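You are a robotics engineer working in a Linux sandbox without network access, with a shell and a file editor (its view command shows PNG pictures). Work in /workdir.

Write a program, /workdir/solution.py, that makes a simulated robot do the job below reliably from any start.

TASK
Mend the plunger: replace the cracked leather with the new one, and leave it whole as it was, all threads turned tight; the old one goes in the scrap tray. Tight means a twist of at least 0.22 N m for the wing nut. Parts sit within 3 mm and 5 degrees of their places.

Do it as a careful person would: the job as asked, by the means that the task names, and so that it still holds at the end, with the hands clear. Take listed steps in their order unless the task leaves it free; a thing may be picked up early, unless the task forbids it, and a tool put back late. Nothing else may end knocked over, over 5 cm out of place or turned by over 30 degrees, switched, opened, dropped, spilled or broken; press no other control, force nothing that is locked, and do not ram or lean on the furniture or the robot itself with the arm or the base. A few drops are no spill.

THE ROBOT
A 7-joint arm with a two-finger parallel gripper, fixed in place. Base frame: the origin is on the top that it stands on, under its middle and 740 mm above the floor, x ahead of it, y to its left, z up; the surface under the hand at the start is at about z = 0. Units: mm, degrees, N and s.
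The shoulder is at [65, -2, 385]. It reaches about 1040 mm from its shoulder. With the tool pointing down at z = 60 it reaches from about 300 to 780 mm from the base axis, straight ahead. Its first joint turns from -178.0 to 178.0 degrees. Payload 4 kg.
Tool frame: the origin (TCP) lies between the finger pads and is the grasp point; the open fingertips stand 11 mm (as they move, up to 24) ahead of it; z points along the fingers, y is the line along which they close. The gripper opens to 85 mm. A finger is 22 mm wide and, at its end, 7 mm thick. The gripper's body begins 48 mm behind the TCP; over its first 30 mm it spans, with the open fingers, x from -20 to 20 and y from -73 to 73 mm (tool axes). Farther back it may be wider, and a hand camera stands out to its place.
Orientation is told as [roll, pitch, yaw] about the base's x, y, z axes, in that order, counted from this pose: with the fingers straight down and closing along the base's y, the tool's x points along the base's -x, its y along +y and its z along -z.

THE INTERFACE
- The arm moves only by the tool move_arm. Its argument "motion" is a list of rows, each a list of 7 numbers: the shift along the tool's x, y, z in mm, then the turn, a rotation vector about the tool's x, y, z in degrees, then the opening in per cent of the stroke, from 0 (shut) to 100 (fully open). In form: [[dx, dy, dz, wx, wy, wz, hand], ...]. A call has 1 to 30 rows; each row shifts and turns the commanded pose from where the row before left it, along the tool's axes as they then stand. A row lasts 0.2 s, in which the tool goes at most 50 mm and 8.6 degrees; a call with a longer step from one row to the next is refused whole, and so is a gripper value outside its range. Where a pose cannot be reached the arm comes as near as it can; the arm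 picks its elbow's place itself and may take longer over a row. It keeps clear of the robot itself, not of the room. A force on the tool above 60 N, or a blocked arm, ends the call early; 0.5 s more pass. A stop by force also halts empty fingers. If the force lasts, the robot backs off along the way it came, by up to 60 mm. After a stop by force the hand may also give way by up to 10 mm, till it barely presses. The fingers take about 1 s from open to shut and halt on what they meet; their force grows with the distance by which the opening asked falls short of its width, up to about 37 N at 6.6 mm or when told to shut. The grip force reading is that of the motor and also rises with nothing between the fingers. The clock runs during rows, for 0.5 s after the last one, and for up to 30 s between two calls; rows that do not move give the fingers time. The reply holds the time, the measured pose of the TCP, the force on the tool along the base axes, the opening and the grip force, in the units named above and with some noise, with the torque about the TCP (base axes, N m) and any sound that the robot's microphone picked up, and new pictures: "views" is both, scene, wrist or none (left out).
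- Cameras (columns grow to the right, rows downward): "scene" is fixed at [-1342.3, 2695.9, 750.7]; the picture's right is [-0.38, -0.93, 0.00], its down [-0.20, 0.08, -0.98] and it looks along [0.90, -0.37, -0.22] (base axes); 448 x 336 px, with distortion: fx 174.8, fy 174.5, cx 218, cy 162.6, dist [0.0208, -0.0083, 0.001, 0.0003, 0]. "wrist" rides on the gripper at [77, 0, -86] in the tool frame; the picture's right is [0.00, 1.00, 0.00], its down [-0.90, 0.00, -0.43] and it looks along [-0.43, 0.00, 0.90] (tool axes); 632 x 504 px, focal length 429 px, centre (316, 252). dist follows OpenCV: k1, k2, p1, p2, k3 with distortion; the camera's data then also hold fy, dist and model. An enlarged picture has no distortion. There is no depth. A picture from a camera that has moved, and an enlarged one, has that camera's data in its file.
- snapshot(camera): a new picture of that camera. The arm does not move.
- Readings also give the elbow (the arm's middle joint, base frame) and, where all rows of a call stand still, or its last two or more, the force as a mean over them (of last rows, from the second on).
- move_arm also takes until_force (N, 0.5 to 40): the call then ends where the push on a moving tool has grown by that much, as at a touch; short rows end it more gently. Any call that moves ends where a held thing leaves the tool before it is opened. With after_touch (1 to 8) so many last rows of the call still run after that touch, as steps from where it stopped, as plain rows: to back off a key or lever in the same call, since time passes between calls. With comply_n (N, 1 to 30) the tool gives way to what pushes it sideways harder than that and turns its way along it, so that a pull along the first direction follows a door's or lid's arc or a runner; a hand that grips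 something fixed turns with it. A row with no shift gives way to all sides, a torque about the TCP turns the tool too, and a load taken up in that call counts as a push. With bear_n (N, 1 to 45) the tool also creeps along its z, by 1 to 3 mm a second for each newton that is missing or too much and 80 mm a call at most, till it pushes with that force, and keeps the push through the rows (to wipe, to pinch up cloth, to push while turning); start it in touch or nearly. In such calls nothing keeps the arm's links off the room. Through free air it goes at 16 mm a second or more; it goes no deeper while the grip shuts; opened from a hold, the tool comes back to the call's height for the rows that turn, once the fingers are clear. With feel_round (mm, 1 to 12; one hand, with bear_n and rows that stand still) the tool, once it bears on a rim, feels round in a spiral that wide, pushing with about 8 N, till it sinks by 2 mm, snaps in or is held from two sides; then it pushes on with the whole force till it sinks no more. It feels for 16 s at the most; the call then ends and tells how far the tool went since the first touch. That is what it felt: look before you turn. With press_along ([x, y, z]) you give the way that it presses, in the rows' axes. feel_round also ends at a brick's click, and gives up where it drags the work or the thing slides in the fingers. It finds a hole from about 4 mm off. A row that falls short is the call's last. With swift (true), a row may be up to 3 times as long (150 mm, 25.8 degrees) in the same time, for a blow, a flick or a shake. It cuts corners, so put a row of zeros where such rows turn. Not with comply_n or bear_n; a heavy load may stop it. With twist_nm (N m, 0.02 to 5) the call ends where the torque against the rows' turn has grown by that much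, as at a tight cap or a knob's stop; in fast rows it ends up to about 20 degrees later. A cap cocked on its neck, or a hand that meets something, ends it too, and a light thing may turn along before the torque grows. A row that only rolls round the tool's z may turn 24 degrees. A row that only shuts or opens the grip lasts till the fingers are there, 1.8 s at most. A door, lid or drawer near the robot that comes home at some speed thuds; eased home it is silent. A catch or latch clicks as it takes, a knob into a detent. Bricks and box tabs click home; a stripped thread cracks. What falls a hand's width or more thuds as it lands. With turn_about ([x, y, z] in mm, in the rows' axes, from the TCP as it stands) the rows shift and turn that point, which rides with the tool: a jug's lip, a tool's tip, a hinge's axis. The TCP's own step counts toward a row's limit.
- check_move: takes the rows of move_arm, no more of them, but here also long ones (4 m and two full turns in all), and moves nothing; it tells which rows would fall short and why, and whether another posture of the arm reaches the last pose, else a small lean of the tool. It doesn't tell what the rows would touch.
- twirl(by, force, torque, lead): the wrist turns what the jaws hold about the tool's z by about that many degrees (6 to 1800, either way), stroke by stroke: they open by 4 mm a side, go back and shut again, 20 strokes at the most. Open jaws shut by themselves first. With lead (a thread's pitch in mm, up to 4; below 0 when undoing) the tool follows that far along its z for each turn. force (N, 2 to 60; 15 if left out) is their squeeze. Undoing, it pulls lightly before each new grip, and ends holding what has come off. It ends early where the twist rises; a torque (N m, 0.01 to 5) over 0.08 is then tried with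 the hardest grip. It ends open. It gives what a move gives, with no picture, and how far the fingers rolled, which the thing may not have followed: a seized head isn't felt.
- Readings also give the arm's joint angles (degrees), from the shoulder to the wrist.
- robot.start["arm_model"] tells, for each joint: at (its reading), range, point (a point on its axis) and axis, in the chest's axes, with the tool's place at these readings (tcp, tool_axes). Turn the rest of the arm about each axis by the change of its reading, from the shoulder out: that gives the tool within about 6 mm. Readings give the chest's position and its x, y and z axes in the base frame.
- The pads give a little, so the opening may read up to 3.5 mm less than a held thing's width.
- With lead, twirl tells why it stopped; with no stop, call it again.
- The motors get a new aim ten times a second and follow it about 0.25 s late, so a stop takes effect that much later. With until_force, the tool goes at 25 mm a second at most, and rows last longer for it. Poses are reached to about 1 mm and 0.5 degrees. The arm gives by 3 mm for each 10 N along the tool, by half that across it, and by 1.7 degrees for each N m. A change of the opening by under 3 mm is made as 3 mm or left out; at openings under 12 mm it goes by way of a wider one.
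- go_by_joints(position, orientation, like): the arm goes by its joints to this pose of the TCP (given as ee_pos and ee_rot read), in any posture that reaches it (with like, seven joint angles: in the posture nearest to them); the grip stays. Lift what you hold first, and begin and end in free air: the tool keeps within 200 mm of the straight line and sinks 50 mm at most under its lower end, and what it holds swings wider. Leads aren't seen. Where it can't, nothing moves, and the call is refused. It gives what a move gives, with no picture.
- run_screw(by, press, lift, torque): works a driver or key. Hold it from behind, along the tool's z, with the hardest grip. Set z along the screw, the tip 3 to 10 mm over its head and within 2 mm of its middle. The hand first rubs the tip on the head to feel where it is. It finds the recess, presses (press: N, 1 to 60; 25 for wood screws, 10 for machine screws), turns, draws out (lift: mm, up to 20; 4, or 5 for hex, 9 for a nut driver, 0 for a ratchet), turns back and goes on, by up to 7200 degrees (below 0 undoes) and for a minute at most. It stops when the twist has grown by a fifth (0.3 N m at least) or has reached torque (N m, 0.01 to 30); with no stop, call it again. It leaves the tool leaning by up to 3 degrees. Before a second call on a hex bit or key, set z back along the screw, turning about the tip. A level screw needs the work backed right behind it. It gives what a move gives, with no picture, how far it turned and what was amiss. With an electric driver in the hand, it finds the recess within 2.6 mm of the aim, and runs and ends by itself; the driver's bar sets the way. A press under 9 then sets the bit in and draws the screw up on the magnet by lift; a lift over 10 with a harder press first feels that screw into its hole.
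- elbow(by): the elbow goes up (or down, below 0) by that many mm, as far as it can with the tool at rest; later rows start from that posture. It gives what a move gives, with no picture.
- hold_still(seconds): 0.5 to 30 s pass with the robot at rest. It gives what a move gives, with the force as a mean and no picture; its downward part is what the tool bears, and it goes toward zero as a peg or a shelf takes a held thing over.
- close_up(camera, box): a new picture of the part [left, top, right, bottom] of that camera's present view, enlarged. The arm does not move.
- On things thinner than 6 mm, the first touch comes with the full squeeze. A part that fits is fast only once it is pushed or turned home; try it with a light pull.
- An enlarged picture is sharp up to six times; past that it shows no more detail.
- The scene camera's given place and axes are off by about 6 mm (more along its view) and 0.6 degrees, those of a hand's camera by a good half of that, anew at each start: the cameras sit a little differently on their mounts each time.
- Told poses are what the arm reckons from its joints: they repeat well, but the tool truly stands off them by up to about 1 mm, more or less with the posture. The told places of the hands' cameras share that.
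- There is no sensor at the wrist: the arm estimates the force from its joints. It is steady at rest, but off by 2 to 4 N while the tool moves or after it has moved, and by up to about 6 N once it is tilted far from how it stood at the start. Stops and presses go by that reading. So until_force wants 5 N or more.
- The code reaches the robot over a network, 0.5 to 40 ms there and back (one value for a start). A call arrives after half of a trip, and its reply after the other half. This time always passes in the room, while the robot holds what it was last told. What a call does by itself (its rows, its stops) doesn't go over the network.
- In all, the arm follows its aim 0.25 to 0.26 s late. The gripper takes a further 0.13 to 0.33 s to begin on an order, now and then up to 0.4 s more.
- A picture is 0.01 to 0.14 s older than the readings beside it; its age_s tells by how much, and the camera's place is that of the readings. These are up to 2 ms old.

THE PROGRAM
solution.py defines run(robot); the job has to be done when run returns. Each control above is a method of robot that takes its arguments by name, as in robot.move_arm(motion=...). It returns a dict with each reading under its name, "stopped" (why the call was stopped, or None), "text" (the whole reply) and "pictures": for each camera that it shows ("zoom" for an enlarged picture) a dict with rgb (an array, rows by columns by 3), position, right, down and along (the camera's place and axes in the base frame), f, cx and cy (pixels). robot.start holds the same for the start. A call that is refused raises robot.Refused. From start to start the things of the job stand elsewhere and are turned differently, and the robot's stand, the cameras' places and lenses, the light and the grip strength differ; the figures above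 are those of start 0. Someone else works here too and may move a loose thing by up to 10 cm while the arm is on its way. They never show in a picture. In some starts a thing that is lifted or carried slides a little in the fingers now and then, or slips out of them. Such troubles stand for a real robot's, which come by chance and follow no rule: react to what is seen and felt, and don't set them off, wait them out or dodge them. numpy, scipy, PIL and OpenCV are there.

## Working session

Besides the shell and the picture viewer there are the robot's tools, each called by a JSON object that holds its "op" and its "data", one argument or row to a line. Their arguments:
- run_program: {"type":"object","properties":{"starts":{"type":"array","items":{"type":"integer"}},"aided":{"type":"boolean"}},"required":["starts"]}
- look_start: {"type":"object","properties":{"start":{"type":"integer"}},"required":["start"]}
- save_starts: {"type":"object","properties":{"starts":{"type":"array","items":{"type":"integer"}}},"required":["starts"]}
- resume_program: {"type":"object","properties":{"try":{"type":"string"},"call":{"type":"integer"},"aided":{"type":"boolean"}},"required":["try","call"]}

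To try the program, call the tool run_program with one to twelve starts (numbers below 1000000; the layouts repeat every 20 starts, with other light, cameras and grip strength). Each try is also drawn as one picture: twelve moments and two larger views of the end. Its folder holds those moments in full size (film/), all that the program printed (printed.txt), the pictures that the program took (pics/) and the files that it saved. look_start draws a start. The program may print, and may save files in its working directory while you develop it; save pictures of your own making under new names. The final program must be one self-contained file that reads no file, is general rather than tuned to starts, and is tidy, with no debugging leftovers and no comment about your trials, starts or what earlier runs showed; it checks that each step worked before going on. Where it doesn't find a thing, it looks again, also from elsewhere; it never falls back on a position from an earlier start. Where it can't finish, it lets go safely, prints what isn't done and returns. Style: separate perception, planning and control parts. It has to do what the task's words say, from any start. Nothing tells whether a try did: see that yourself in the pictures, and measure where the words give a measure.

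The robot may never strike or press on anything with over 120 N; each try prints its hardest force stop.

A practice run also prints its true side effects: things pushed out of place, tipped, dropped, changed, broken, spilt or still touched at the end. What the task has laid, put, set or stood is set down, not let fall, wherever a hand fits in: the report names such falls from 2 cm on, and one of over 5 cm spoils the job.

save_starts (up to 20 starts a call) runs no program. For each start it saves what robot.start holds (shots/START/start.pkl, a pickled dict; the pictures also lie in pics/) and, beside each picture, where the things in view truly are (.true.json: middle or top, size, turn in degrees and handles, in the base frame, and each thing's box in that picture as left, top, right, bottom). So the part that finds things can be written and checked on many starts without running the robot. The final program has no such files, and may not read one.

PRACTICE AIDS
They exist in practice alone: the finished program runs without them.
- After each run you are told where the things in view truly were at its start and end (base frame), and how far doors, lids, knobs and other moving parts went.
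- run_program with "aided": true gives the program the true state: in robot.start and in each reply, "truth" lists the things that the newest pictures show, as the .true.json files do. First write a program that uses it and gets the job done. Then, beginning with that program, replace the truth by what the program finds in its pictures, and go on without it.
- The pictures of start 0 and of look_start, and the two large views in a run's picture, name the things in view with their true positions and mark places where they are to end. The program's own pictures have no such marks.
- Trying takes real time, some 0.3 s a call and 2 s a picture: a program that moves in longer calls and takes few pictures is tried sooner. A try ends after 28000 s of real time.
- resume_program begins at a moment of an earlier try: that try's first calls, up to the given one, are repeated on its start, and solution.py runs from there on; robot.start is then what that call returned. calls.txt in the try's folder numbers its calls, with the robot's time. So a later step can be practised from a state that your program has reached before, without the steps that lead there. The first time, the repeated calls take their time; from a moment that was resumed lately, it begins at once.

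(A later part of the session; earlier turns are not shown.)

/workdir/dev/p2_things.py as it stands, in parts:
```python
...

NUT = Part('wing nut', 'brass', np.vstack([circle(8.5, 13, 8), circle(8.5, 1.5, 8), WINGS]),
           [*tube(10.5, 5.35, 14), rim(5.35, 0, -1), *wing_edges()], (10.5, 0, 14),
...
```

View /workdir/dev/m.png

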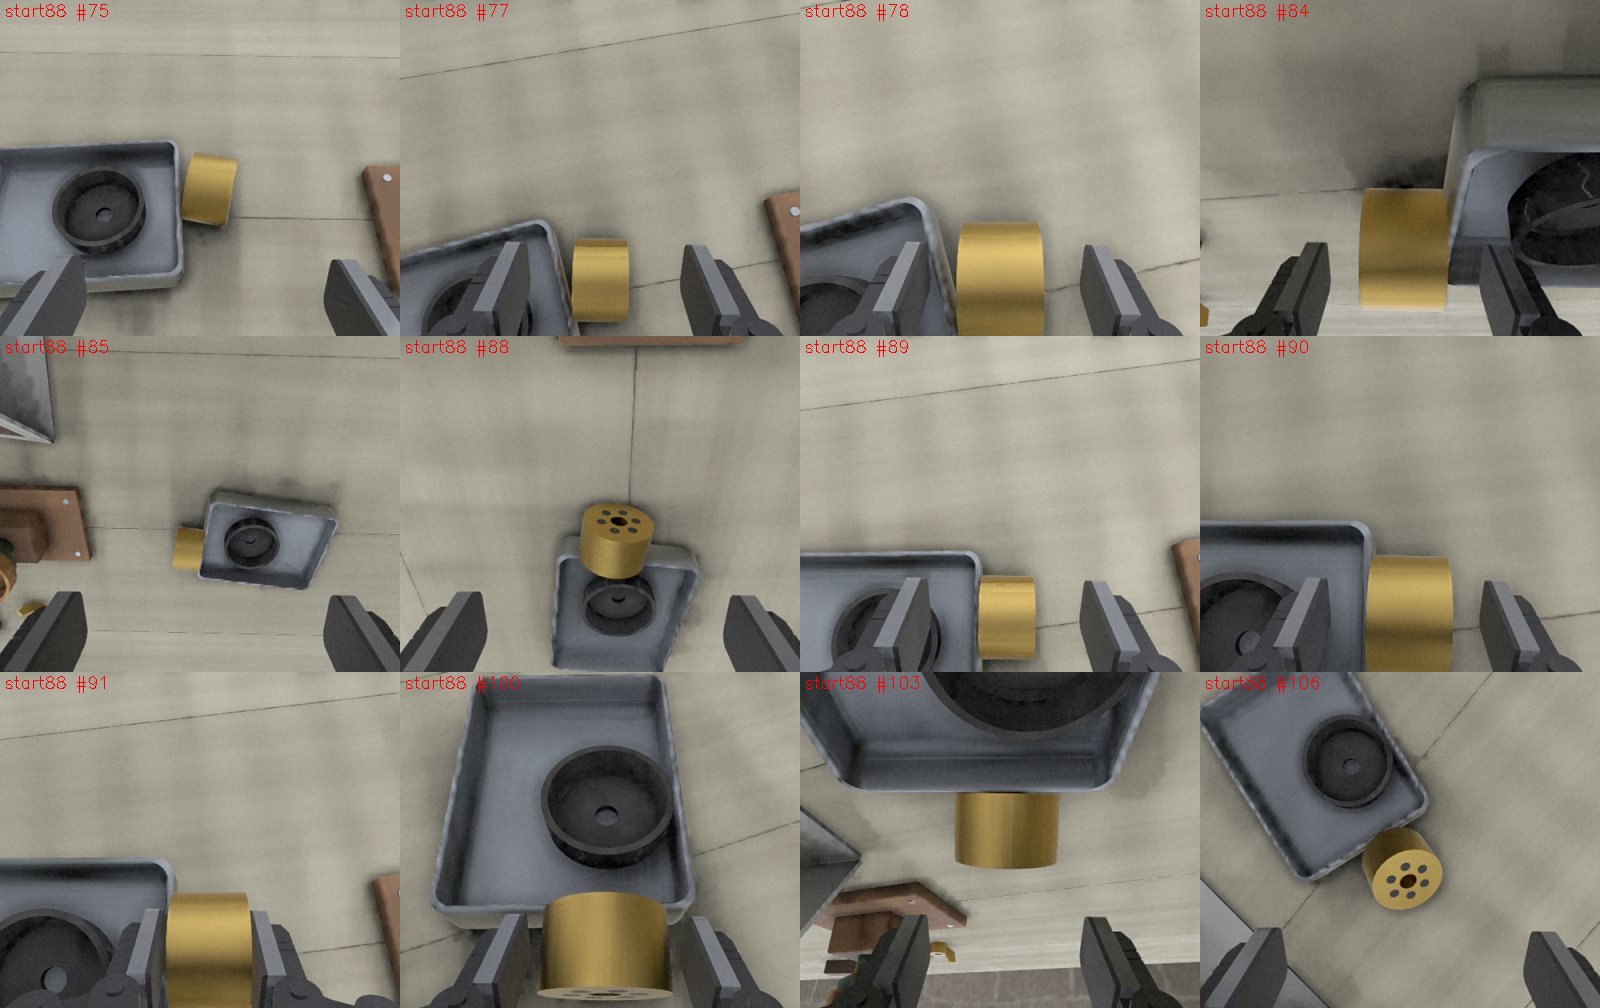

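```bash
cd /workdir; cat runs/02[4-9]_*/log.txt runs/03*/log.txt | grep -o "grip 0.00 .* gap [0-9.]*" | awk '{printf "%.0f\n",$NF*2}' | sort -n | uniq -c | awk '{printf "%.1f:%d ",$2/2,$1}'; echo; awk '$1>=605 && $1<=1006' runs/032_start67/log.txt | grep "grip 0\|part_in_hand\|fallen_part\|!! add\|held thing" | cut -c1-215 | sed 's/wing nut//; s/  */ /g' | head -50; grep SHORT runs/032_start67/log.txt | sed -n '10p;40p' | cut -c1-300
```

```text
0.0:81 14.0:1 18.0:1 20.5:382 21.0:1220 31.0:1 31.5:1 35.0:1 43.0:1 43.5:44 44.0:31 44.5:124 45.0:130 46.5:1 47.0:1 47.5:4 48.0:2 
 620.0 = fallen_part #88 (P([674.24 453.32 11.24] tilt 89.9 yaw 109), 0.77) TRUE [685.0, 458.0] z0 -5.0 yaw 109.0 tilt 90 4.0s
 625.7 !! add NoWay('there is no clear way to it')
 650.5 = fallen_part #92 (P([674.29 453.42 11.32] tilt 90.1 yaw 108), 0.67) TRUE [685.0, 458.0] z0 -5.0 yaw 109.0 tilt 90 4.5s
 666.9 grip 0.00 -> None [683.0, 456.8, 24.7] [0.0, 50.0, -161.4] F[1.7, 0.5, 1.1] Mz -0.14 gap 47.7/25 J[61, 78, 31, 79, -12, -14, -33]
 668.6 = part_in_hand #95 (P([-17.09 0.03 2.5 ] tilt 38.2 yaw -99), 0.67) slide [-1.6, -0.3, -0.0, 0.4] world P([674.19 453.27 69.32] tilt 91.9 yaw 109) TRUE [685.0, 457.0] z0 54.0 yaw 108.0 tilt 9
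 673.7 ~ heard: thud | stopped in row 18: the held thing left the tool; the commanded pose is now the measured one
 673.7 !! add Trouble('it slipped out of the fingers')
 701.5 = fallen_part #100 (P([302.53 634.99 0.2 ] tilt 1.8 yaw 44), 0.71) TRUE [302.0, 635.0] z0 0.0 yaw -135.0 tilt 0 4.8s
 716.4 grip 0.00 -> None [302.6, 634.4, 26.1] [-0.2, 0.3, -136.8] F[-0.5, 0.6, 1.2] Mz -0.09 gap 20.8/25 J[61, 78, -27, 45, 30, 62, -38]
 718.3 = part_in_hand #103 (P([-0.23 0.62 25.95] tilt 179.5 yaw -1), 0.77) slide [-0.1, 0.1, 0.6, -0.1] world P([302.63 634.11 65.34] tilt 0.2 yaw 44) TRUE [302.0, 635.0] z0 65.0 yaw -135.0 tilt 0 0.0
 721.7 = part_in_hand #104 (P([ 2.64 0.32 22.59] tilt 179.5 yaw -1), 0.56) slide [-0.2, 3.0, 0.3, -3.5] world P([454.02 378.6 182.32] tilt 0.3 yaw 11) TRUE [451.0, 379.0] z0 179.0 yaw -168.0 tilt 0 0.
 721.7 !! add Trouble('it has slid too far in the fingers')
 727.4 = part_in_hand #105 (P([-0.9 0.37 26.19] tilt 179.3 yaw -1), 0.62) slide [0.0, -3.5, 0.0, 3.6] world P([438.33 507.48 63.31] tilt 0.7 yaw 50) TRUE [438.0, 509.0] z0 63.0 yaw -129.0 tilt 0 0.3s
 728.7 = part_in_hand #106 (P([-0.37 0.46 26.05] tilt 179.3 yaw -1), 0.63) slide [0.4, 0.5, 0.1, -0.1] world P([440.38 510.21 64.95] tilt 0.6 yaw 50) TRUE [440.0, 511.0] z0 65.0 yaw -129.0 tilt 1 0.4s
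 743.1 grip 0.00 -> None [440.6, 509.7, 25.8] [-0.4, -0.2, -129.9] F[1.0, 0.3, 1.1] Mz 0.01 gap 20.8/25 J[42, 73, -28, 59, 33, 55, -21]
 744.6 ~ stopped in row 6: the held thing left the tool; the commanded pose is now the measured one
 744.6 !! add Trouble('it slipped out of the fingers')
 765.0 = fallen_part #113 (P([440.2 509.3 0.84] tilt 0.5 yaw -130), 0.76) TRUE [439.0, 510.0] z0 0.0 yaw -129.0 tilt 0 3.8s
 778.5 grip 0.00 -> None [439.7, 508.8, 25.6] [0.1, 0.1, -129.1] F[1.7, 0.4, 2.7] Mz 0.01 gap 20.8/25 J[51, 69, -5, 61, 6, 50, -6]
 780.4 = part_in_hand #116 (P([ 0.48 0.47 25.6 ] tilt 179.6 yaw -180), 0.74) slide [-0.1, 0.4, 0.5, 0.0] world P([440.5 508.65 65.3 ] tilt 0.3 yaw -129) TRUE [440.0, 509.0] z0 65.0 yaw -129.0 tilt 0 
 782.9 ~ heard: thud | stopped in row 9: the held thing left the tool; the commanded pose is now the measured one
 782.9 !! add Trouble('it slipped out of the fingers')
 793.3 = fallen_part #118 (P([442.74 377.8 151.92] tilt 98.0 yaw 91), 0.00) TRUE [484.0, 462.0] z0 -6.0 yaw -49.0 tilt 90 4.9s
 810.6 = fallen_part #122 (P([493.53 469.8 11.25] tilt 90.4 yaw -50), 0.72) TRUE [484.0, 462.0] z0 -6.0 yaw -49.0 tilt 90 4.3s
 823.4 grip 0.00 -> None [483.9, 472.3, 28.5] [-0.2, 38.0, 130.6] F[1.7, 1.7, 2.7] Mz -0.32 gap 14.1/25 J[73, 84, 30, 40, 4, 74, -116]
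 823.4 !! add Trouble('the fingers did not close on it')
 839.6 = fallen_part #128 (P([494.61 471.63 10.83] tilt 90.8 yaw -49), 0.68) TRUE [485.0, 464.0] z0 -6.0 yaw -49.0 tilt 90 4.3s
 852.8 grip 0.00 -> None [487.1, 468.4, 26.1] [0.3, -10.0, -49.1] F[1.4, 0.3, 3.5] Mz -0.25 gap 18.2/25 J[47, 71, -14, 58, 28, 56, 63]
 854.5 = part_in_hand #131 (P([ 2.62 11.78 13.11] tilt 89.1 yaw 179), 0.39) slide [2.1, 2.4, 0.1, -2.7] world P([495.65 476.76 71.68] tilt 91.0 yaw -48) TRUE [485.0, 466.0] z0 53.0 yaw -44.0 tilt 90 0.
 858.7 = part_in_hand #132 (P([-3.31 11.65 21.12] tilt 89.5 yaw 179), 0.37) slide [-3.5, -3.6, -0.1, 5.4] world P([477.25 499.9 72.25] tilt 90.3 yaw -132) TRUE [469.0, 513.0] z0 58.0 yaw -128.0 tilt 9
 880.9 = fallen_part #136 (P([478.59 505.06 11.65] tilt 91.0 yaw -128), 0.71) TRUE [468.0, 513.0] z0 -7.0 yaw -127.0 tilt 90 4.1s
 895.5 grip 0.00 -> None [456.2, 522.6, 23.7] [0.3, 49.9, 143.2] F[1.7, 1.2, 0.9] Mz -0.32 gap 46.7/24 J[74, 92, 8, 27, 38, 84, -122]
 897.2 = part_in_hand #139 (P([ 8.44 0.06 30.26] tilt 140.0 yaw 106), 0.74) slide [-1.2, -0.2, -0.0, -0.2] world P([479.84 505.21 70.62] tilt 89.8 yaw -127) TRUE [469.0, 513.0] z0 53.0 yaw -127.0 tilt
 900.5 ~ stopped in row 13: the held thing left the tool; the commanded pose is now the measured one
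 900.5 !! add Trouble('it slipped out of the fingers')
 922.0 = fallen_part #143 (P([474.13 504.79 17.65] tilt 129.6 yaw -28), 0.80) TRUE [469.0, 497.0] z0 -6.0 yaw 153.0 tilt 129 3.6s
 938.0 grip 0.00 -> None [467.6, 491.5, 22.4] [0.0, 2.0, -117.7] F[2.0, 2.2, 1.2] Mz -0.04 gap 48.0/25 J[43, 70, -15, 62, 19, 48, 1]
 939.8 = part_in_hand #146 (P([15.23 -0.14 4.8 ] tilt 52.8 yaw 90), 0.80) slide [-0.4, 1.1, -0.2, -1.1] world P([474.03 504.59 77.81] tilt 129.1 yaw -28) TRUE [470.0, 496.0] z0 54.0 yaw 154.0 tilt 128
 943.1 = part_in_hand #147 (P([14. -0.42 5.86] tilt 54.0 yaw 90), 0.71) slide [-1.6, -0.2, -0.5, -0.0] world P([451.48 518.23 75.83] tilt 87.7 yaw 48) TRUE [460.0, 511.0] z0 65.0 yaw -131.0 tilt 88 
 962.6 = fallen_part #151 (P([452.86 520.56 11.67] tilt 90.3 yaw 49), 0.78) TRUE [462.0, 513.0] z0 -6.0 yaw -131.0 tilt 90 3.7s
 982.8 grip 0.00 -> None [468.9, 506.2, 24.4] [0.0, -22.1, 139.3] F[-0.1, 1.2, 0.8] Mz 0.11 gap 47.7/24 J[43, 74, 6, 52, -32, 61, -64]
 984.7 = part_in_hand #154 (P([-14.11 0.24 20.44] tilt 112.6 yaw -83), 0.64) slide [0.8, 2.1, 0.2, -1.2] world P([453.52 519.34 72.23] tilt 89.4 yaw 49) TRUE [462.0, 512.0] z0 55.0 yaw -130.0 tilt 9
 990.2 = part_in_hand #155 (P([-13.52 0.34 21.06] tilt 112.1 yaw -84), 0.71) slide [-0.5, 0.6, 0.1, 0.6] world P([466.39 510.74 68.05] tilt 21.8 yaw 62) TRUE [470.0, 510.0] z0 61.0 yaw -117.0 tilt 2
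1005.7 = fallen_part #159 (P([466.58 508.92 0.87] tilt 0.6 yaw 59), 0.74) TRUE [466.0, 509.0] z0 0.0 yaw -120.0 tilt 0 4.2s
 625.7         SHORT would fall short: row 5, 6, 8 (row 5: joint 4 at its end (1 is at the shoulder); short by 3.0 mm and 4.0 degrees; another posture of the arm reaches the last pose)
 625.7         SHORT would fall short: row 5, 6, 7, 8, 9, 10, 11, 12, 13, 14, 15, 16, 17, 18, 19, 20, 21, 22, 23 (row 5: joint 4 at its end (1 is at the shoulder); short by 4.0 mm and 13.0 degrees; another posture of the arm reaches the last pose)
```

```bash
cd /workdir; ls; ls dev; wc -l dev/p*.py; cat dev/build.sh
```

```text
__pycache__
dev
pics
runs
shots
solution.py
start0
build.sh
data.py
e1.py
e10.py
e10q.py
e11.py
e12.py
e2.py
e3.py
e4.py
e5.py
e6.py
e7.py
e8.py
e9.py
ins.py
last.sh
lib.py
m.png
m0.png
m1.png
mk.sh
mont.py
old
p0_head.py
p1_see.py
p2_things.py
p3_plan.py
p4_ctl.py
p5_job.py
p9_dev.py
r.py
sm.py
sub.py
t1.py
t10.py
t11.py
t2.py
t3.py
t4.py
t5.py
t6.py
t7.py
t8.py
t9.py
u1.py
u2.py
u3.py
u4.py
u5.py
u6.py
u7.py
u8.py
v1.py
w1.py
w2.py
w3.py
w4.py
w5.py
w6.py
w7.py
w8.py
w9.py
x1.py
x2.py
x3.py
x4.py
x5.py
x6.py
x7.py
y1.py
y2.py
y3.py
y4.py
y5.py
y6.py
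  140 dev/p0_head.py
  254 dev/p1_see.py
  286 dev/p2_things.py
  345 dev/p3_plan.py
  139 dev/p4_ctl.py
  634 dev/p5_job.py
   87 dev/p9_dev.py
 1885 total
#!/bin/bash
# dev/build.sh [final]
cd /workdir; if [ "$1" = final ]; then cat dev/p[0-5]_*.py > solution.py; else cat dev/p[0-5]_*.py dev/p9_dev.py $2 > solution.py; fi; python3 -m py_compile solution.py && wc -l solution.py
```

```bash
cd /workdir; cat dev/p0_head.py dev/p3_plan.py
```

```text
"""Mend the pump plunger: swap its cracked cup leather for the new one.

The wing nut, the valve cage and the brass ring come off the stud and are parked on
the bench, the cracked leather goes into the scrap tray, and the stack is built up
again on the new leather and screwed tight.

Units are mm, degrees, N and N m. A pose is a 4 x 4 matrix in the robot's base frame.
"""
import collections
import contextlib
import itertools

import cv2
import numpy as np
from scipy.optimize import least_squares, minimize
from scipy.spatial import cKDTree
from scipy.spatial.transform import Rotation


class Trouble(Exception):
    """A step cannot be finished."""


class NoWay(Trouble):
    """None of the poses that would serve can be reached."""


# ======================================================================== geometry

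UP = np.array([0., 0., 1.])
TOOL_DOWN = np.diag([-1., 1., -1., 1.])
CAMERA_IN_TOOL = np.array([77., 0., -86.])


def pose_of(position=(0, 0, 0), rpy=(0, 0, 0)):
    pose = np.eye(4)
    pose[:3, :3] = Rotation.from_euler('xyz', rpy, degrees=True).as_matrix()
    pose[:3, 3] = position
    return pose


def tool_pose(position, yaw, lean=0., roll=0.):
    """Fingers down, turned by yaw; a positive lean lifts the camera's side."""
    return pose_of(position, (roll, lean, yaw)) @ TOOL_DOWN


def tool_angles(pose):
    """Roll, lean and yaw of a tool pose."""
    return Rotation.from_matrix((pose @ TOOL_DOWN)[:3, :3]).as_euler('xyz', degrees=True)


def twist_pose(twist):
    """Pose of a shift and a rotation vector."""
    pose = np.eye(4)
    pose[:3, :3] = Rotation.from_rotvec(twist[3:], degrees=True).as_matrix()
    pose[:3, 3] = twist[:3]
    return pose


def twist_of(pose):
    return np.r_[pose[:3, 3], Rotation.from_matrix(pose[:3, :3]).as_rotvec(degrees=True)]


def level_poses(xy, yaws):
    """A stack of upright poses on the bench."""
    poses = np.tile(np.eye(4), (len(xy), 1, 1))
    cos, sin = np.cos(np.radians(yaws)), np.sin(np.radians(yaws))
    poses[:, 0, 0], poses[:, 0, 1], poses[:, 1, 0], poses[:, 1, 1] = cos, -sin, sin, cos
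    poses[:, :2, 3] = xy
    return poses


def inverse(pose):
    return np.linalg.inv(pose)


def placed(pose, points):
    """The points carried by one pose, or by each of a stack of poses."""
    return points @ np.swapaxes(pose[..., :3, :3], -1, -2) + pose[..., None, :3, 3]


def shifted(pose, shift):
    return pose_of(shift) @ pose


def raised(pose, height):
    return shifted(pose, height * UP)


def wrapped(angle, period=360.):
    return (angle + period / 2) % period - period / 2


def bearing(vector):
    return np.degrees(np.arctan2(vector[1], vector[0]))


def heading(angle):
    return np.array([np.cos(np.radians(angle)), np.sin(np.radians(angle)), 0.])


def tilt_of(pose):
    return np.degrees(np.arccos(np.clip(pose[..., 2, 2], -1, 1)))


def unit(vectors):
    return vectors / (np.linalg.norm(vectors, axis=-1, keepdims=True) + 1e-12)


def angle_about(axes, first, second):
    """Row by row, the angle from the first vector to the second about the axis."""
    return np.degrees(np.arctan2((axes * np.cross(first, second)).sum(1), (first * second).sum(1)))


def excess(value, limit):
    return np.maximum(value - limit, 0)


def circle(radius, z, count=24, centre=(0, 0)):
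    angle = (np.arange(count) + .5) * 2 * np.pi / count
    return np.c_[centre[0] + radius * np.cos(angle), centre[1] + radius * np.sin(angle),
                 np.full(count, float(z))]


def polygon(corners, spacing):
    """Points along the sides of a closed polygon."""
    corners = np.asarray(corners, float)
    return np.vstack([np.linspace(a, b, int(np.ceil(np.linalg.norm(b - a) / spacing)), False)
                      for a, b in zip(corners, np.roll(corners, -1, 0))])


def rectangle(half_x, half_y, z, spacing):
    return polygon([(half_x, half_y, z), (-half_x, half_y, z),
                    (-half_x, -half_y, z), (half_x, -half_y, z)], spacing)


def lattice(*axes):
    return np.array(list(itertools.product(*axes)), float)


# ======================================================================== planning

SWINGS = range(-150, 151, 15)
LEANS = np.arange(-46, 64, 2)
LEANING_TOOLS = np.array([tool_pose((0, 0, 0), 0, lean) for lean in LEANS])


class Kinematics:
    """The arm in its plain posture: elbow up, wrist not flipped."""

    def __init__(self, start):
        chest = pose_of(start['chest position'])
        chest[:3, :3] = np.transpose(start['chest axes'])
        model = start['arm_model']
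        points = placed(chest, np.array([*model['point'], model['tcp']]))
        self.shoulder = np.r_[points[0, :2], points[1, 2]]
        links = np.diff([self.shoulder, *points[[3, 5, 7]]], axis=0)
        self.upper_arm, self.forearm, self.hand = np.linalg.norm(links, axis=1)

    def posture(self, tools):
        """For a stack of tool poses: the joint angles, the elbows and the wrists."""
        fingers = tools[:, :3, 2]
        wrist = tools[:, :3, 3] - self.hand * fingers
        span = wrist - self.shoulder
        length, out = np.linalg.norm(span, axis=1), unit(span * (1, 1, 0))
        upper, lower = self.upper_arm, self.forearm
        cosine = (length ** 2 - upper ** 2 - lower ** 2) / (2 * upper * lower)
        bend = np.arccos(np.clip(cosine, -1, 1))
        lift = (np.arccos(span[:, 2] / length)
                - np.arctan2(lower * np.sin(bend), upper + lower * np.cos(bend)))
        elbow = self.shoulder + upper * (np.sin(lift)[:, None] * out + np.cos(lift)[:, None] * UP)
        forearm = unit(wrist - elbow)
        hinge = unit(np.cross(forearm, fingers))
        joints = np.c_[bearing(out.T), np.degrees(np.c_[lift, 0 * lift, bend]),
                       angle_about(-forearm, np.cross(UP, out), hinge),
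                       angle_about(hinge, forearm, fingers),
                       angle_about(-fingers, hinge, -tools[:, :3, 1])]
        return joints, elbow, wrist

    def strain(self, tools):
        """What each pose costs: near a joint's limit, the robot's body or a flip of the wrist."""
        joints, _, wrist = self.posture(tools)
        _, _, _, bend, roll, pitch, spin = abs(joints.T)
        inward = excess(240, np.hypot(*(wrist - self.shoulder).T[:2]))
        strain = (excess(25, bend) + 3 * excess(bend, 132) + excess(roll, 95) + excess(spin, 145)
                  + 2 * excess(28, pitch) + 3 * excess(pitch, 105) + inward)
        return np.where(bend > 3, strain, np.inf)


def swing_of(pose):
    """The tool's yaw, counted from the one that puts the camera on the far side."""
    return wrapped(tool_angles(pose)[2] - bearing(pose[:3, 3]) - 180)


def yaw_at(position, swing):
    return bearing(position) + 180 + swing


def glide(start, goal):
    """Poses from start to goal that go round the robot's base and never wind up the wrist."""
    def polar(pose):
        x, y, z = pose[:3, 3]
        return np.r_[np.hypot(x, y), bearing((x, y)), z, tool_angles(pose)[:2], swing_of(pose)]

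    first, last = polar(start), polar(goal)
    count = int(max(np.linalg.norm(goal[:3, 3] - start[:3, 3]) / 30,
                    np.linalg.norm((last - first)[3:] + (0, 0, last[1] - first[1])) / 7)) + 1
    return [tool_pose(radius * heading(around) + z * UP, around + 180 + swing, lean, roll)
            for radius, around, z, roll, lean, swing in np.linspace(first, last, count + 1)[1:]]


def hand_spheres(gap):
    """Centres and radii of balls that cover the hand and the way that its fingertips close."""
    tip, side = finger_reach(gap), gap / 2
    groups = [(lattice((-7, 7), (-side - 4, side + 4), (tip - 3, tip - 14, tip - 24)), 4),
              (lattice((0,), np.linspace(-side, side, 13), (tip - 3,)), 4),
              (lattice((0,), (-side - 12, side + 12), (tip - 38,)), 13),
              (lattice((0,), (-side - 14, side + 14), (-42,)), 18),
              (lattice((0,), (-50, 0, 50), (-68,)), 23),
              (circle(42, -90, 8), 10),
              (lattice((0,), (0,), range(-115, -290, -40)), 50),
              (lattice((45, 85), (-15, 15), (-105,)), 27)]
    return (np.vstack([centres for centres, _ in groups]),
            np.concatenate([np.full(len(centres), radius) for centres, radius in groups]))


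def finger_bottom(tools, gap):
    """The height of the fingertips' lowest corner."""
    corners = lattice((-11, 11), (-gap / 2, gap / 2), (finger_reach(gap),))
    return placed(tools, corners)[..., 2].min(-1)


def viewing_pose(target, distance, yaw, lean, dip):
    """The tool pose whose camera has the target dip degrees under the line of the fingers."""
    ray = np.array([-np.sin(np.radians(dip)), 0, np.cos(np.radians(dip))])
    tool = tool_pose((0, 0, 0), yaw, lean)
    return shifted(tool, target - placed(tool, (CAMERA_IN_TOOL + distance * ray)[None])[0])


def upright_pose(hold, position, yaw):
    """The tool pose that has the held part upright at the position."""
    tool = tool_pose((0, 0, 0), yaw)
    turn = unit(np.cross((tool @ hold)[:3, 2], UP)) * tilt_of(tool @ hold)
    tool = twist_pose(np.r_[0, 0, 0, turn]) @ tool
    return shifted(tool, position - (tool @ hold)[:3, 3])


def resting_pose(part, hold, position, yaw, lean):
    """The tool pose that has the held part, or else the fingertips, down on the position."""
    tool = tool_pose((0, 0, 0), yaw, lean)
    bottom = min(part.lowest(tool @ hold), finger_bottom(tool, part.width(hold)))
    return shifted(tool, position - np.r_[part.centre(tool @ hold)[:2], bottom])


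def lean_cost(lean):
    return .7 * excess(lean, 45) + .7 * excess(-30, lean) + .05 * abs(lean)


def rest_costs(part, hold):
    """For each of the leans, what it costs to let go of the held part like that.

    The part should end upright, or failing that on its side."""
    poses = LEANING_TOOLS @ hold
    tilts = tilt_of(poses)
    if part.reversible:
        tilts = np.minimum(tilts, 180 - tilts)
    falls = excess(part.lowest(poses), finger_bottom(LEANING_TOOLS, part.width(hold)))
    costs = np.where(tilts <= part.rights_itself, 4 * np.sqrt(tilts), 80 + 1.5 * abs(tilts - 90))
    return costs + lean_cost(LEANS) + 2 * falls


def rests(part, hold, spots):
    """Options to set the held part down on one of the spots."""
    costs = rest_costs(part, hold)
    best, options = costs.argmin(), []
    leans = [k for k in range(best % 5, len(LEANS), 5) if costs[k] < costs[best] + 45]
    for (spot, cost), swing, k in itertools.product(spots, SWINGS[::2], leans):
        down = resting_pose(part, hold, spot, yaw_at(spot, swing), LEANS[k])
        lengthwise = abs((down @ hold)[:3, 2] @ heading(bearing(spot)))
        options.append(([raised(down, 65), raised(down, 3)],
                        cost + 4 * costs[k] + abs(swing) / 8 + 30 * lengthwise))
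    return options


def working_grasps(part, pose, lift):
    """The grasps of an upright or cocked part that suit the work on the stud."""
    if part is NUT:
        yaws = [bearing(pose[:3, 0]) + half for half in (0, 180)]
    else:
        yaws = [yaw_at(pose[:3, 3], swing) for swing in SWINGS]
    (back, up), foot = part.grip, part.centre(pose) - part.middle
    options = []
    for yaw, lean in itertools.product(yaws, part.leans):
        grasp = tool_pose(foot + back * heading(yaw) + up * UP, yaw, lean)
        askew = abs(grasp[:3, 1] @ pose[:3, 2])
        options.append(([raised(grasp, lift), raised(grasp, lift / 2), grasp],
                        abs(swing_of(grasp)) / 8 + lean - part.leans[0] + 300 * askew))
    return options


def suits_stud(part, hold, gap):
    """Whether the part is held nearly enough as for the work on the stud."""
    tool = upright_pose(hold, np.zeros(3), 0)
    roll, lean, _ = tool_angles(tool)
    return (abs(roll) < 6 and part.leans[0] - 9 < lean < part.leans[-1] + 9
            and -3 < tool[2, 3] - part.grip[1] < 7 and np.hypot(*tool[:2, 3]) < 10
            and -9 * part.soft - 3 < gap - 2 * part.radius < 3)


def pinches(part, pose):
    """The level lines along which the fingers can close on a part: a point and the tool's yaw."""
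    along, across, axis = pose[:3, :3].T
    if part is NUT:
        lines = [(along, 19), (across, 7), (axis, 7)]
    elif abs(axis[2]) > .95:
        lines = [(heading(angle), part.waist) for angle in range(0, 180, 15)]
    else:
        lines = [(unit(np.cross(axis, UP)), part.waist)] + [(axis, part.waist)] * (not part.soft)
    return [(pose[:3, 3] + z * axis, bearing(line) + side)
            for line, z in lines if abs(line[2]) < .45 for side in (90, -90)]


def rescue_grasps(part, pose, floor):
    """Grasps of a part in any attitude, rated by how well it can then be set down."""
    options = []
    for (point, yaw), lean, sink in itertools.product(pinches(part, pose), LEANS[::6], (14, 8)):
        grasp = tool_pose((0, 0, 0), yaw, lean)
        width = part.width(inverse(grasp) @ pose)
        tip = grasp[:3, :3] @ (-11 * np.clip(lean / 45, -1, 1), 0, finger_reach(width))
        bottom = max(point[2] - sink, floor + .8)
        grasp = shifted(grasp, np.r_[(point - tip)[:2], bottom - finger_bottom(grasp, width)])
        cost = rest_costs(part, inverse(grasp) @ pose).min() + lean_cost(lean) + 14 - sink
        cost += abs(swing_of(grasp)) / 8
        for way, aside in itertools.product((60 * UP, 30 * UP - 40 * grasp[:3, 2]), (0, 3, -3)):
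            end = shifted(grasp, aside * grasp[:3, 1])
            options.append(([shifted(end, way), shifted(end, way / 2), end],
                            cost + np.hypot(*way[:2]) / 10 + 4 * abs(aside)))
    return options


class Planner:
    """Knows what stands on the bench, and picks poses and routes that keep clear of it.

    An option is a list of tool poses that follow one another, together with its cost."""

    CELLS = lattice(np.arange(-300, 1110, 10), np.arange(-800, 1010, 10), (0,))

    def __init__(self, kinematics):
        self.kinematics = kinematics
        self.obstacles, self.hulls, self.shunned = {}, {}, []
        self.bare = self.occupied = None

    def note(self, name, points, hull=None):
        """Record an obstacle's points, and the corners of what it covers in a picture."""
        self.obstacles[name] = cKDTree(points)
        if hull is not None:
            self.hulls[name] = hull

    def forget(self, name):
        self.obstacles.pop(name, None)
        self.hulls.pop(name, None)

    def note_leaflet(self, pose):
        """Its sloping face, and the prop behind the middle of it."""
        points = lattice(np.linspace(-215, 215, 44), np.linspace(-100, 100, 21), range(0, 275, 10))
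        x, y, z = points.T
        depth = 1.76 * (y + 102) - z
        solid = (depth >= 0) & (z <= 6 * (104 - y)) & ((depth < 36) | (abs(x) < 136))
        self.note('leaflet', placed(pose, points[solid]), placed(pose, LEAFLET_FACE))

    def note_plunger(self, pose, top=STUD_TIP + 10):
        """The stand and the stud, with parts on it up to the height top."""
        plate = lattice(*(np.linspace(-half, half, 25) for half in PLATE_HALF), (PLATE_TOP,))
        self.note('stand', placed(pose, np.vstack(
            [plate] + [rectangle(32, 26, z, 8) for z in (20, 30, 40, 50)])))
        stack = placed(pose, np.vstack([circle(26, z, 16) for z in np.arange(top, 60, -10)]
                                       + [circle(5, z, 4) for z in np.arange(STUD_TIP, 60, -8)]))
        self.note('stack', stack, stack)

    def note_tray(self, pose):
        self.note('tray', placed(pose, np.vstack(
            [rectangle(*np.subtract(TRAY_HALF, wall), z, 4)
             for wall in (0, 3) for z in (8, 14, 20, TRAY_HEIGHT)])))

    def map_bench(self, views):
        """Whatever was not seen as bare bench, and is nothing known, counts as a low obstacle."""
        bare = np.any([view.shows_bare(self.CELLS) for view in views], 0)
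        self.bare, self.occupied = cKDTree(self.CELLS[bare]), cKDTree(self.CELLS[~bare])
        known = cKDTree(np.vstack([tree.data for tree in self.obstacles.values()]) * (1, 1, 0))
        unknown = ~bare & (known.query(self.CELLS, distance_upper_bound=50)[0] > 48)
        self.note('clutter', self.CELLS[unknown] + 20 * UP)

    def clear_round(self, spot, radius, views):
        """Strike off the unknown ground under a found part, and where the views show it bare."""
        points = self.obstacles['clutter'].data
        cells = points * (1, 1, 0)
        bare = np.any([view.shows_bare(cells) for view in views], 0)
        under = np.linalg.norm(cells - spot * (1, 1, 0), axis=1) < radius + 4
        self.note('clutter', points[~bare & ~under])

    def on_bench(self, point):
        """Whether the point is over the part of the bench that was surveyed and is in reach."""
        return 160 < np.hypot(*point[:2]) < 1000 and self.bare.query(point * (1, 1, 0))[0] < 70

    def clearance(self, points, ignore=()):
        """Each point's distance from the nearest obstacle, up to 100."""
        distances = [tree.query(points, distance_upper_bound=100)[0]
                     for name, tree in self.obstacles.items() if name not in ignore]
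        return np.min(distances, 0).clip(0, 100)

    def room(self, tools, gap, load=None, ignore=()):
        """For each tool pose, how far the forearm, the hand and its load are from the obstacles."""
        centres, radii = hand_spheres(gap)
        if load is not None:
            centres, radii = np.vstack([centres, load]), np.r_[radii, np.zeros(len(load))]
        _, elbow, wrist = self.kinematics.posture(tools)
        forearm = wrist[:, None] + np.arange(0, .8, .2)[:, None] * (elbow - wrist)[:, None]
        return np.minimum((self.clearance(placed(tools, centres), ignore) - radii).min(1),
                          self.clearance(forearm, ignore).min(1) - 55)

    def ranked(self, options, gap, load=None, ignore=()):
        """The pose lists of the options that are clear and in reach, the best first."""
        paths = np.array([poses for poses, _ in options])
        tools = paths.reshape(-1, 4, 4)
        room = self.room(tools, gap, load, ignore).reshape(len(paths), -1).min(1)
        costs = np.array([cost for _, cost in options]) + 2 * excess(20, room) + 6 * excess(6, room)
        costs += self.kinematics.strain(tools).reshape(len(paths), -1).max(1)
        for failed in self.shunned:
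            away = inverse(failed) @ paths[:, -1]
            turned = np.trace(away[:, :3, :3], axis1=1, axis2=2) < 1 + 2 * np.cos(np.radians(20))
            costs += 30 * (~turned & (np.linalg.norm(away[:, :3, 3], axis=1) < 15))
        return [list(paths[k]) for k in np.argsort(costs) if room[k] > 1 and np.isfinite(costs[k])]

    def routes(self, start, goal, gap, load=None):
        """Clear routes from start to goal, the best first."""
        top = max(start[2, 3], goal[2, 3])
        plans = [[start, goal]]
        for z in [top] + [z for z in (120, 170, 220, 270, 330, 400) if z > top + 15]:
            first, last = (raised(pose, z - pose[2, 3]) for pose in (start, goal))
            upright = [tool_pose(pose[:3, 3], tool_angles(pose)[2]) for pose in (first, last)]
            plans += [[start, first, last, goal], [start, first, *upright, last, goal]]
        least = min(8, self.room(np.array([start, goal]), gap, load).min() - 1.5)
        rated = []
        for plan in plans:
            route = [pose for a, b in zip(plan, plan[1:]) if abs(a - b).max() > .02
                     for pose in glide(a, b)] or [goal]
            room = self.room(np.array(route), gap, load)
            strain = self.kinematics.strain(np.array(route)).clip(0, 200)
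            if room.min() >= least:
                rated.append((np.sum(1 + excess(25, room) ** 2 / 30 + strain / 8), route))
        return [route for _, route in sorted(rated, key=lambda rating: rating[0])]

    def viewpoints(self, start, target, distance, dip, leans, earlier=()):
        """Options to see the target along a clear line, unlike that of the earlier views."""
        options = []
        for swing, lean in itertools.product(SWINGS[::2], leans):
            tool = viewing_pose(target, distance, yaw_at(target, swing), lean, dip)
            ray = unit(placed(tool, CAMERA_IN_TOOL[None])[0] - target)
            sightline = target + np.arange(60, 220, 15)[:, None] * ray
            hidden = excess(18, self.clearance(sightline).min())
            alike = [excess(ray @ unit(view.eye - target), .85) for view in earlier]
            turn = np.linalg.norm(twist_of(inverse(start) @ tool)[3:])
            options.append(([tool], turn / 10 + abs(swing) / 15 + 6 * hidden + 500 * sum(alike)))
        return options

    def parking_spots(self, near):
        """A few bare spots with room for the hand, well inside the bench, the handiest first."""
        reach = np.hypot(self.CELLS[:, 0], self.CELLS[:, 1])
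        spots = self.CELLS[(reach > 400) & (reach < 720)]
        room = self.occupied.query(spots)[0]
        for name, tree in self.obstacles.items():
            distance = cKDTree(tree.data * (1, 1, 0)).query(spots)[0]
            room = np.minimum(room, distance - (40 if name == 'leaflet' else 0))
        costs = (np.linalg.norm(spots[:, :2] - near[:2], axis=1) + 4 * excess(85, room)
                 + excess(180, self.obstacles['clutter'].query(spots)[0]) / 2
                 + excess(500, np.hypot(spots[:, 0], spots[:, 1])) / 2)
        chosen = []
        for k in np.argsort(costs):
            if room[k] > 50 and all(np.linalg.norm(spots[k] - spot) > 45 for spot, _ in chosen):
                chosen.append((spots[k], costs[k] / 5))
                if len(chosen) == 12:
                    break
        return chosen
```

```bash
cd /workdir; cat dev/p4_ctl.py
```

```text
# ========================================================================= control

STROKE = 85.


class Arm:
    """Moves the tool through poses. Every move starts from the measured pose."""

    def __init__(self, robot):
        self.robot, self.reading = robot, robot.start
        self.opening = self.gap

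    @property
    def pose(self):
        roll, lean, yaw = self.reading['ee_rot']
        return tool_pose(self.reading['ee_pos'], yaw, lean, roll)

    @property
    def joints(self):
        return np.array(self.reading['joint angles'])

    @property
    def gap(self):
        return self.reading['finger_gap']

    @property
    def empty(self):
        """Whether the fingers have come to the opening asked, with nothing to stop them."""
        return self.gap < self.opening + 1.5

    @property
    def twist(self):
        """The torque on the tool about the vertical."""
        return self.reading['moment'][2]

    def off(self, pose):
        """The tool's distance and angle from the pose."""
        move = twist_of(inverse(self.pose) @ pose)
        return np.linalg.norm(move[:3]), np.linalg.norm(move[3:])

    def rows(self, poses, step, turn):
        """Rows of at most this shift and turn that lead through the poses."""
        rows, here = [], self.pose
        for pose in poses:
            move = twist_of(inverse(here) @ pose)
            count = int(max(np.linalg.norm(move[:3]) / step, np.linalg.norm(move[3:]) / turn)) + 1
            for share in np.arange(1, count + 1) / count:
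                rows.append(twist_of(inverse(twist_pose(move * (share - 1 / count)))
                                     @ twist_pose(move * share)))
            here = pose
        return rows

    def motion(self, rows):
        hand = float(np.clip(100 * self.opening / STROKE, 0, 100))
        return [[*map(float, row), hand] for row in rows]

    def run(self, rows, **options):
        """Run the rows; returns whether something stopped them."""
        for first in range(0, len(rows), 30):
            try:
                self.reading = self.robot.move_arm(motion=self.motion(rows[first:first + 30]),
                                                   **options)
            except self.robot.Refused as refusal:
                raise Trouble(f'a move was refused: {refusal}') from refusal
            reason = self.reading['stopped']
            if reason and 'held thing' in reason:
                raise Trouble('it slipped out of the fingers')
            if reason:
                return True
        return False

    def follow(self, poses, step=35.):
        if self.run(self.rows(poses, step, 8)):
            raise Trouble(f"the arm met something ({self.reading['stopped']})")

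    def can_follow(self, poses):
        rows = self.rows(poses[::-(len(poses) // 30 + 1)][::-1], 500, 90)
        try:
            return 'fall short' not in self.robot.check_move(motion=self.motion(rows))['text']
        except self.robot.Refused:
            return False

    def go_toward(self, goal):
        """Glide toward the goal, as far as the arm can go."""
        route = glide(self.pose, goal)
        while route and not self.can_follow(route):
            route.pop()
        self.follow(route)

    def rise(self, height):
        self.go_toward(raised(self.pose, excess(height, self.pose[2, 3])))

    def settle(self, pose, within):
        for _ in range(3):
            if max(self.off(pose)) < within:
                return
            self.follow([pose], step=15)

    def approach(self, pose):
        """Go gently toward the pose; returns whether a touch ended the move."""
        return self.run(self.rows([pose], 5, 8), until_force=7)

    def wait(self, rows=2):
        self.run([np.zeros(6)] * rows)

    def grip(self, opening):
        self.opening = opening
        self.wait()

    def roll(self, angle, rise=0., rate=20., **options):
        """Turn the upright tool about its own axis, anticlockwise from above."""
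        count = int(abs(angle) / rate) + 1
        return self.run([np.array([0, 0, -rise, 0, 0, -angle]) / count] * count, **options)

    def feel_round(self, width):
        """Press down lightly and circle till the load sinks."""
        down = (-UP @ self.pose[:3, :3]).tolist()
        self.run([np.zeros(6)] * 5, bear_n=6, press_along=down, feel_round=width)

    def jump(self, pose, joints):
        """Go by the joints, in free air, to the pose in the posture nearest to these."""
        try:
            self.reading = self.robot.go_by_joints(
                position=pose[:3, 3].tolist(), orientation=tool_angles(pose).tolist(),
                like=joints.tolist())
        except self.robot.Refused:
            return False
        return max(self.off(pose)) < 5

    def raise_elbow(self):
        """Bring the elbow back up where it has swung far to one side."""
        if abs(self.joints[2]) > 35:
            with contextlib.suppress(self.robot.Refused):
                self.reading = self.robot.elbow(by=250)

    def picture(self):
        return self.robot.snapshot(camera='wrist')['pictures']['wrist']
```

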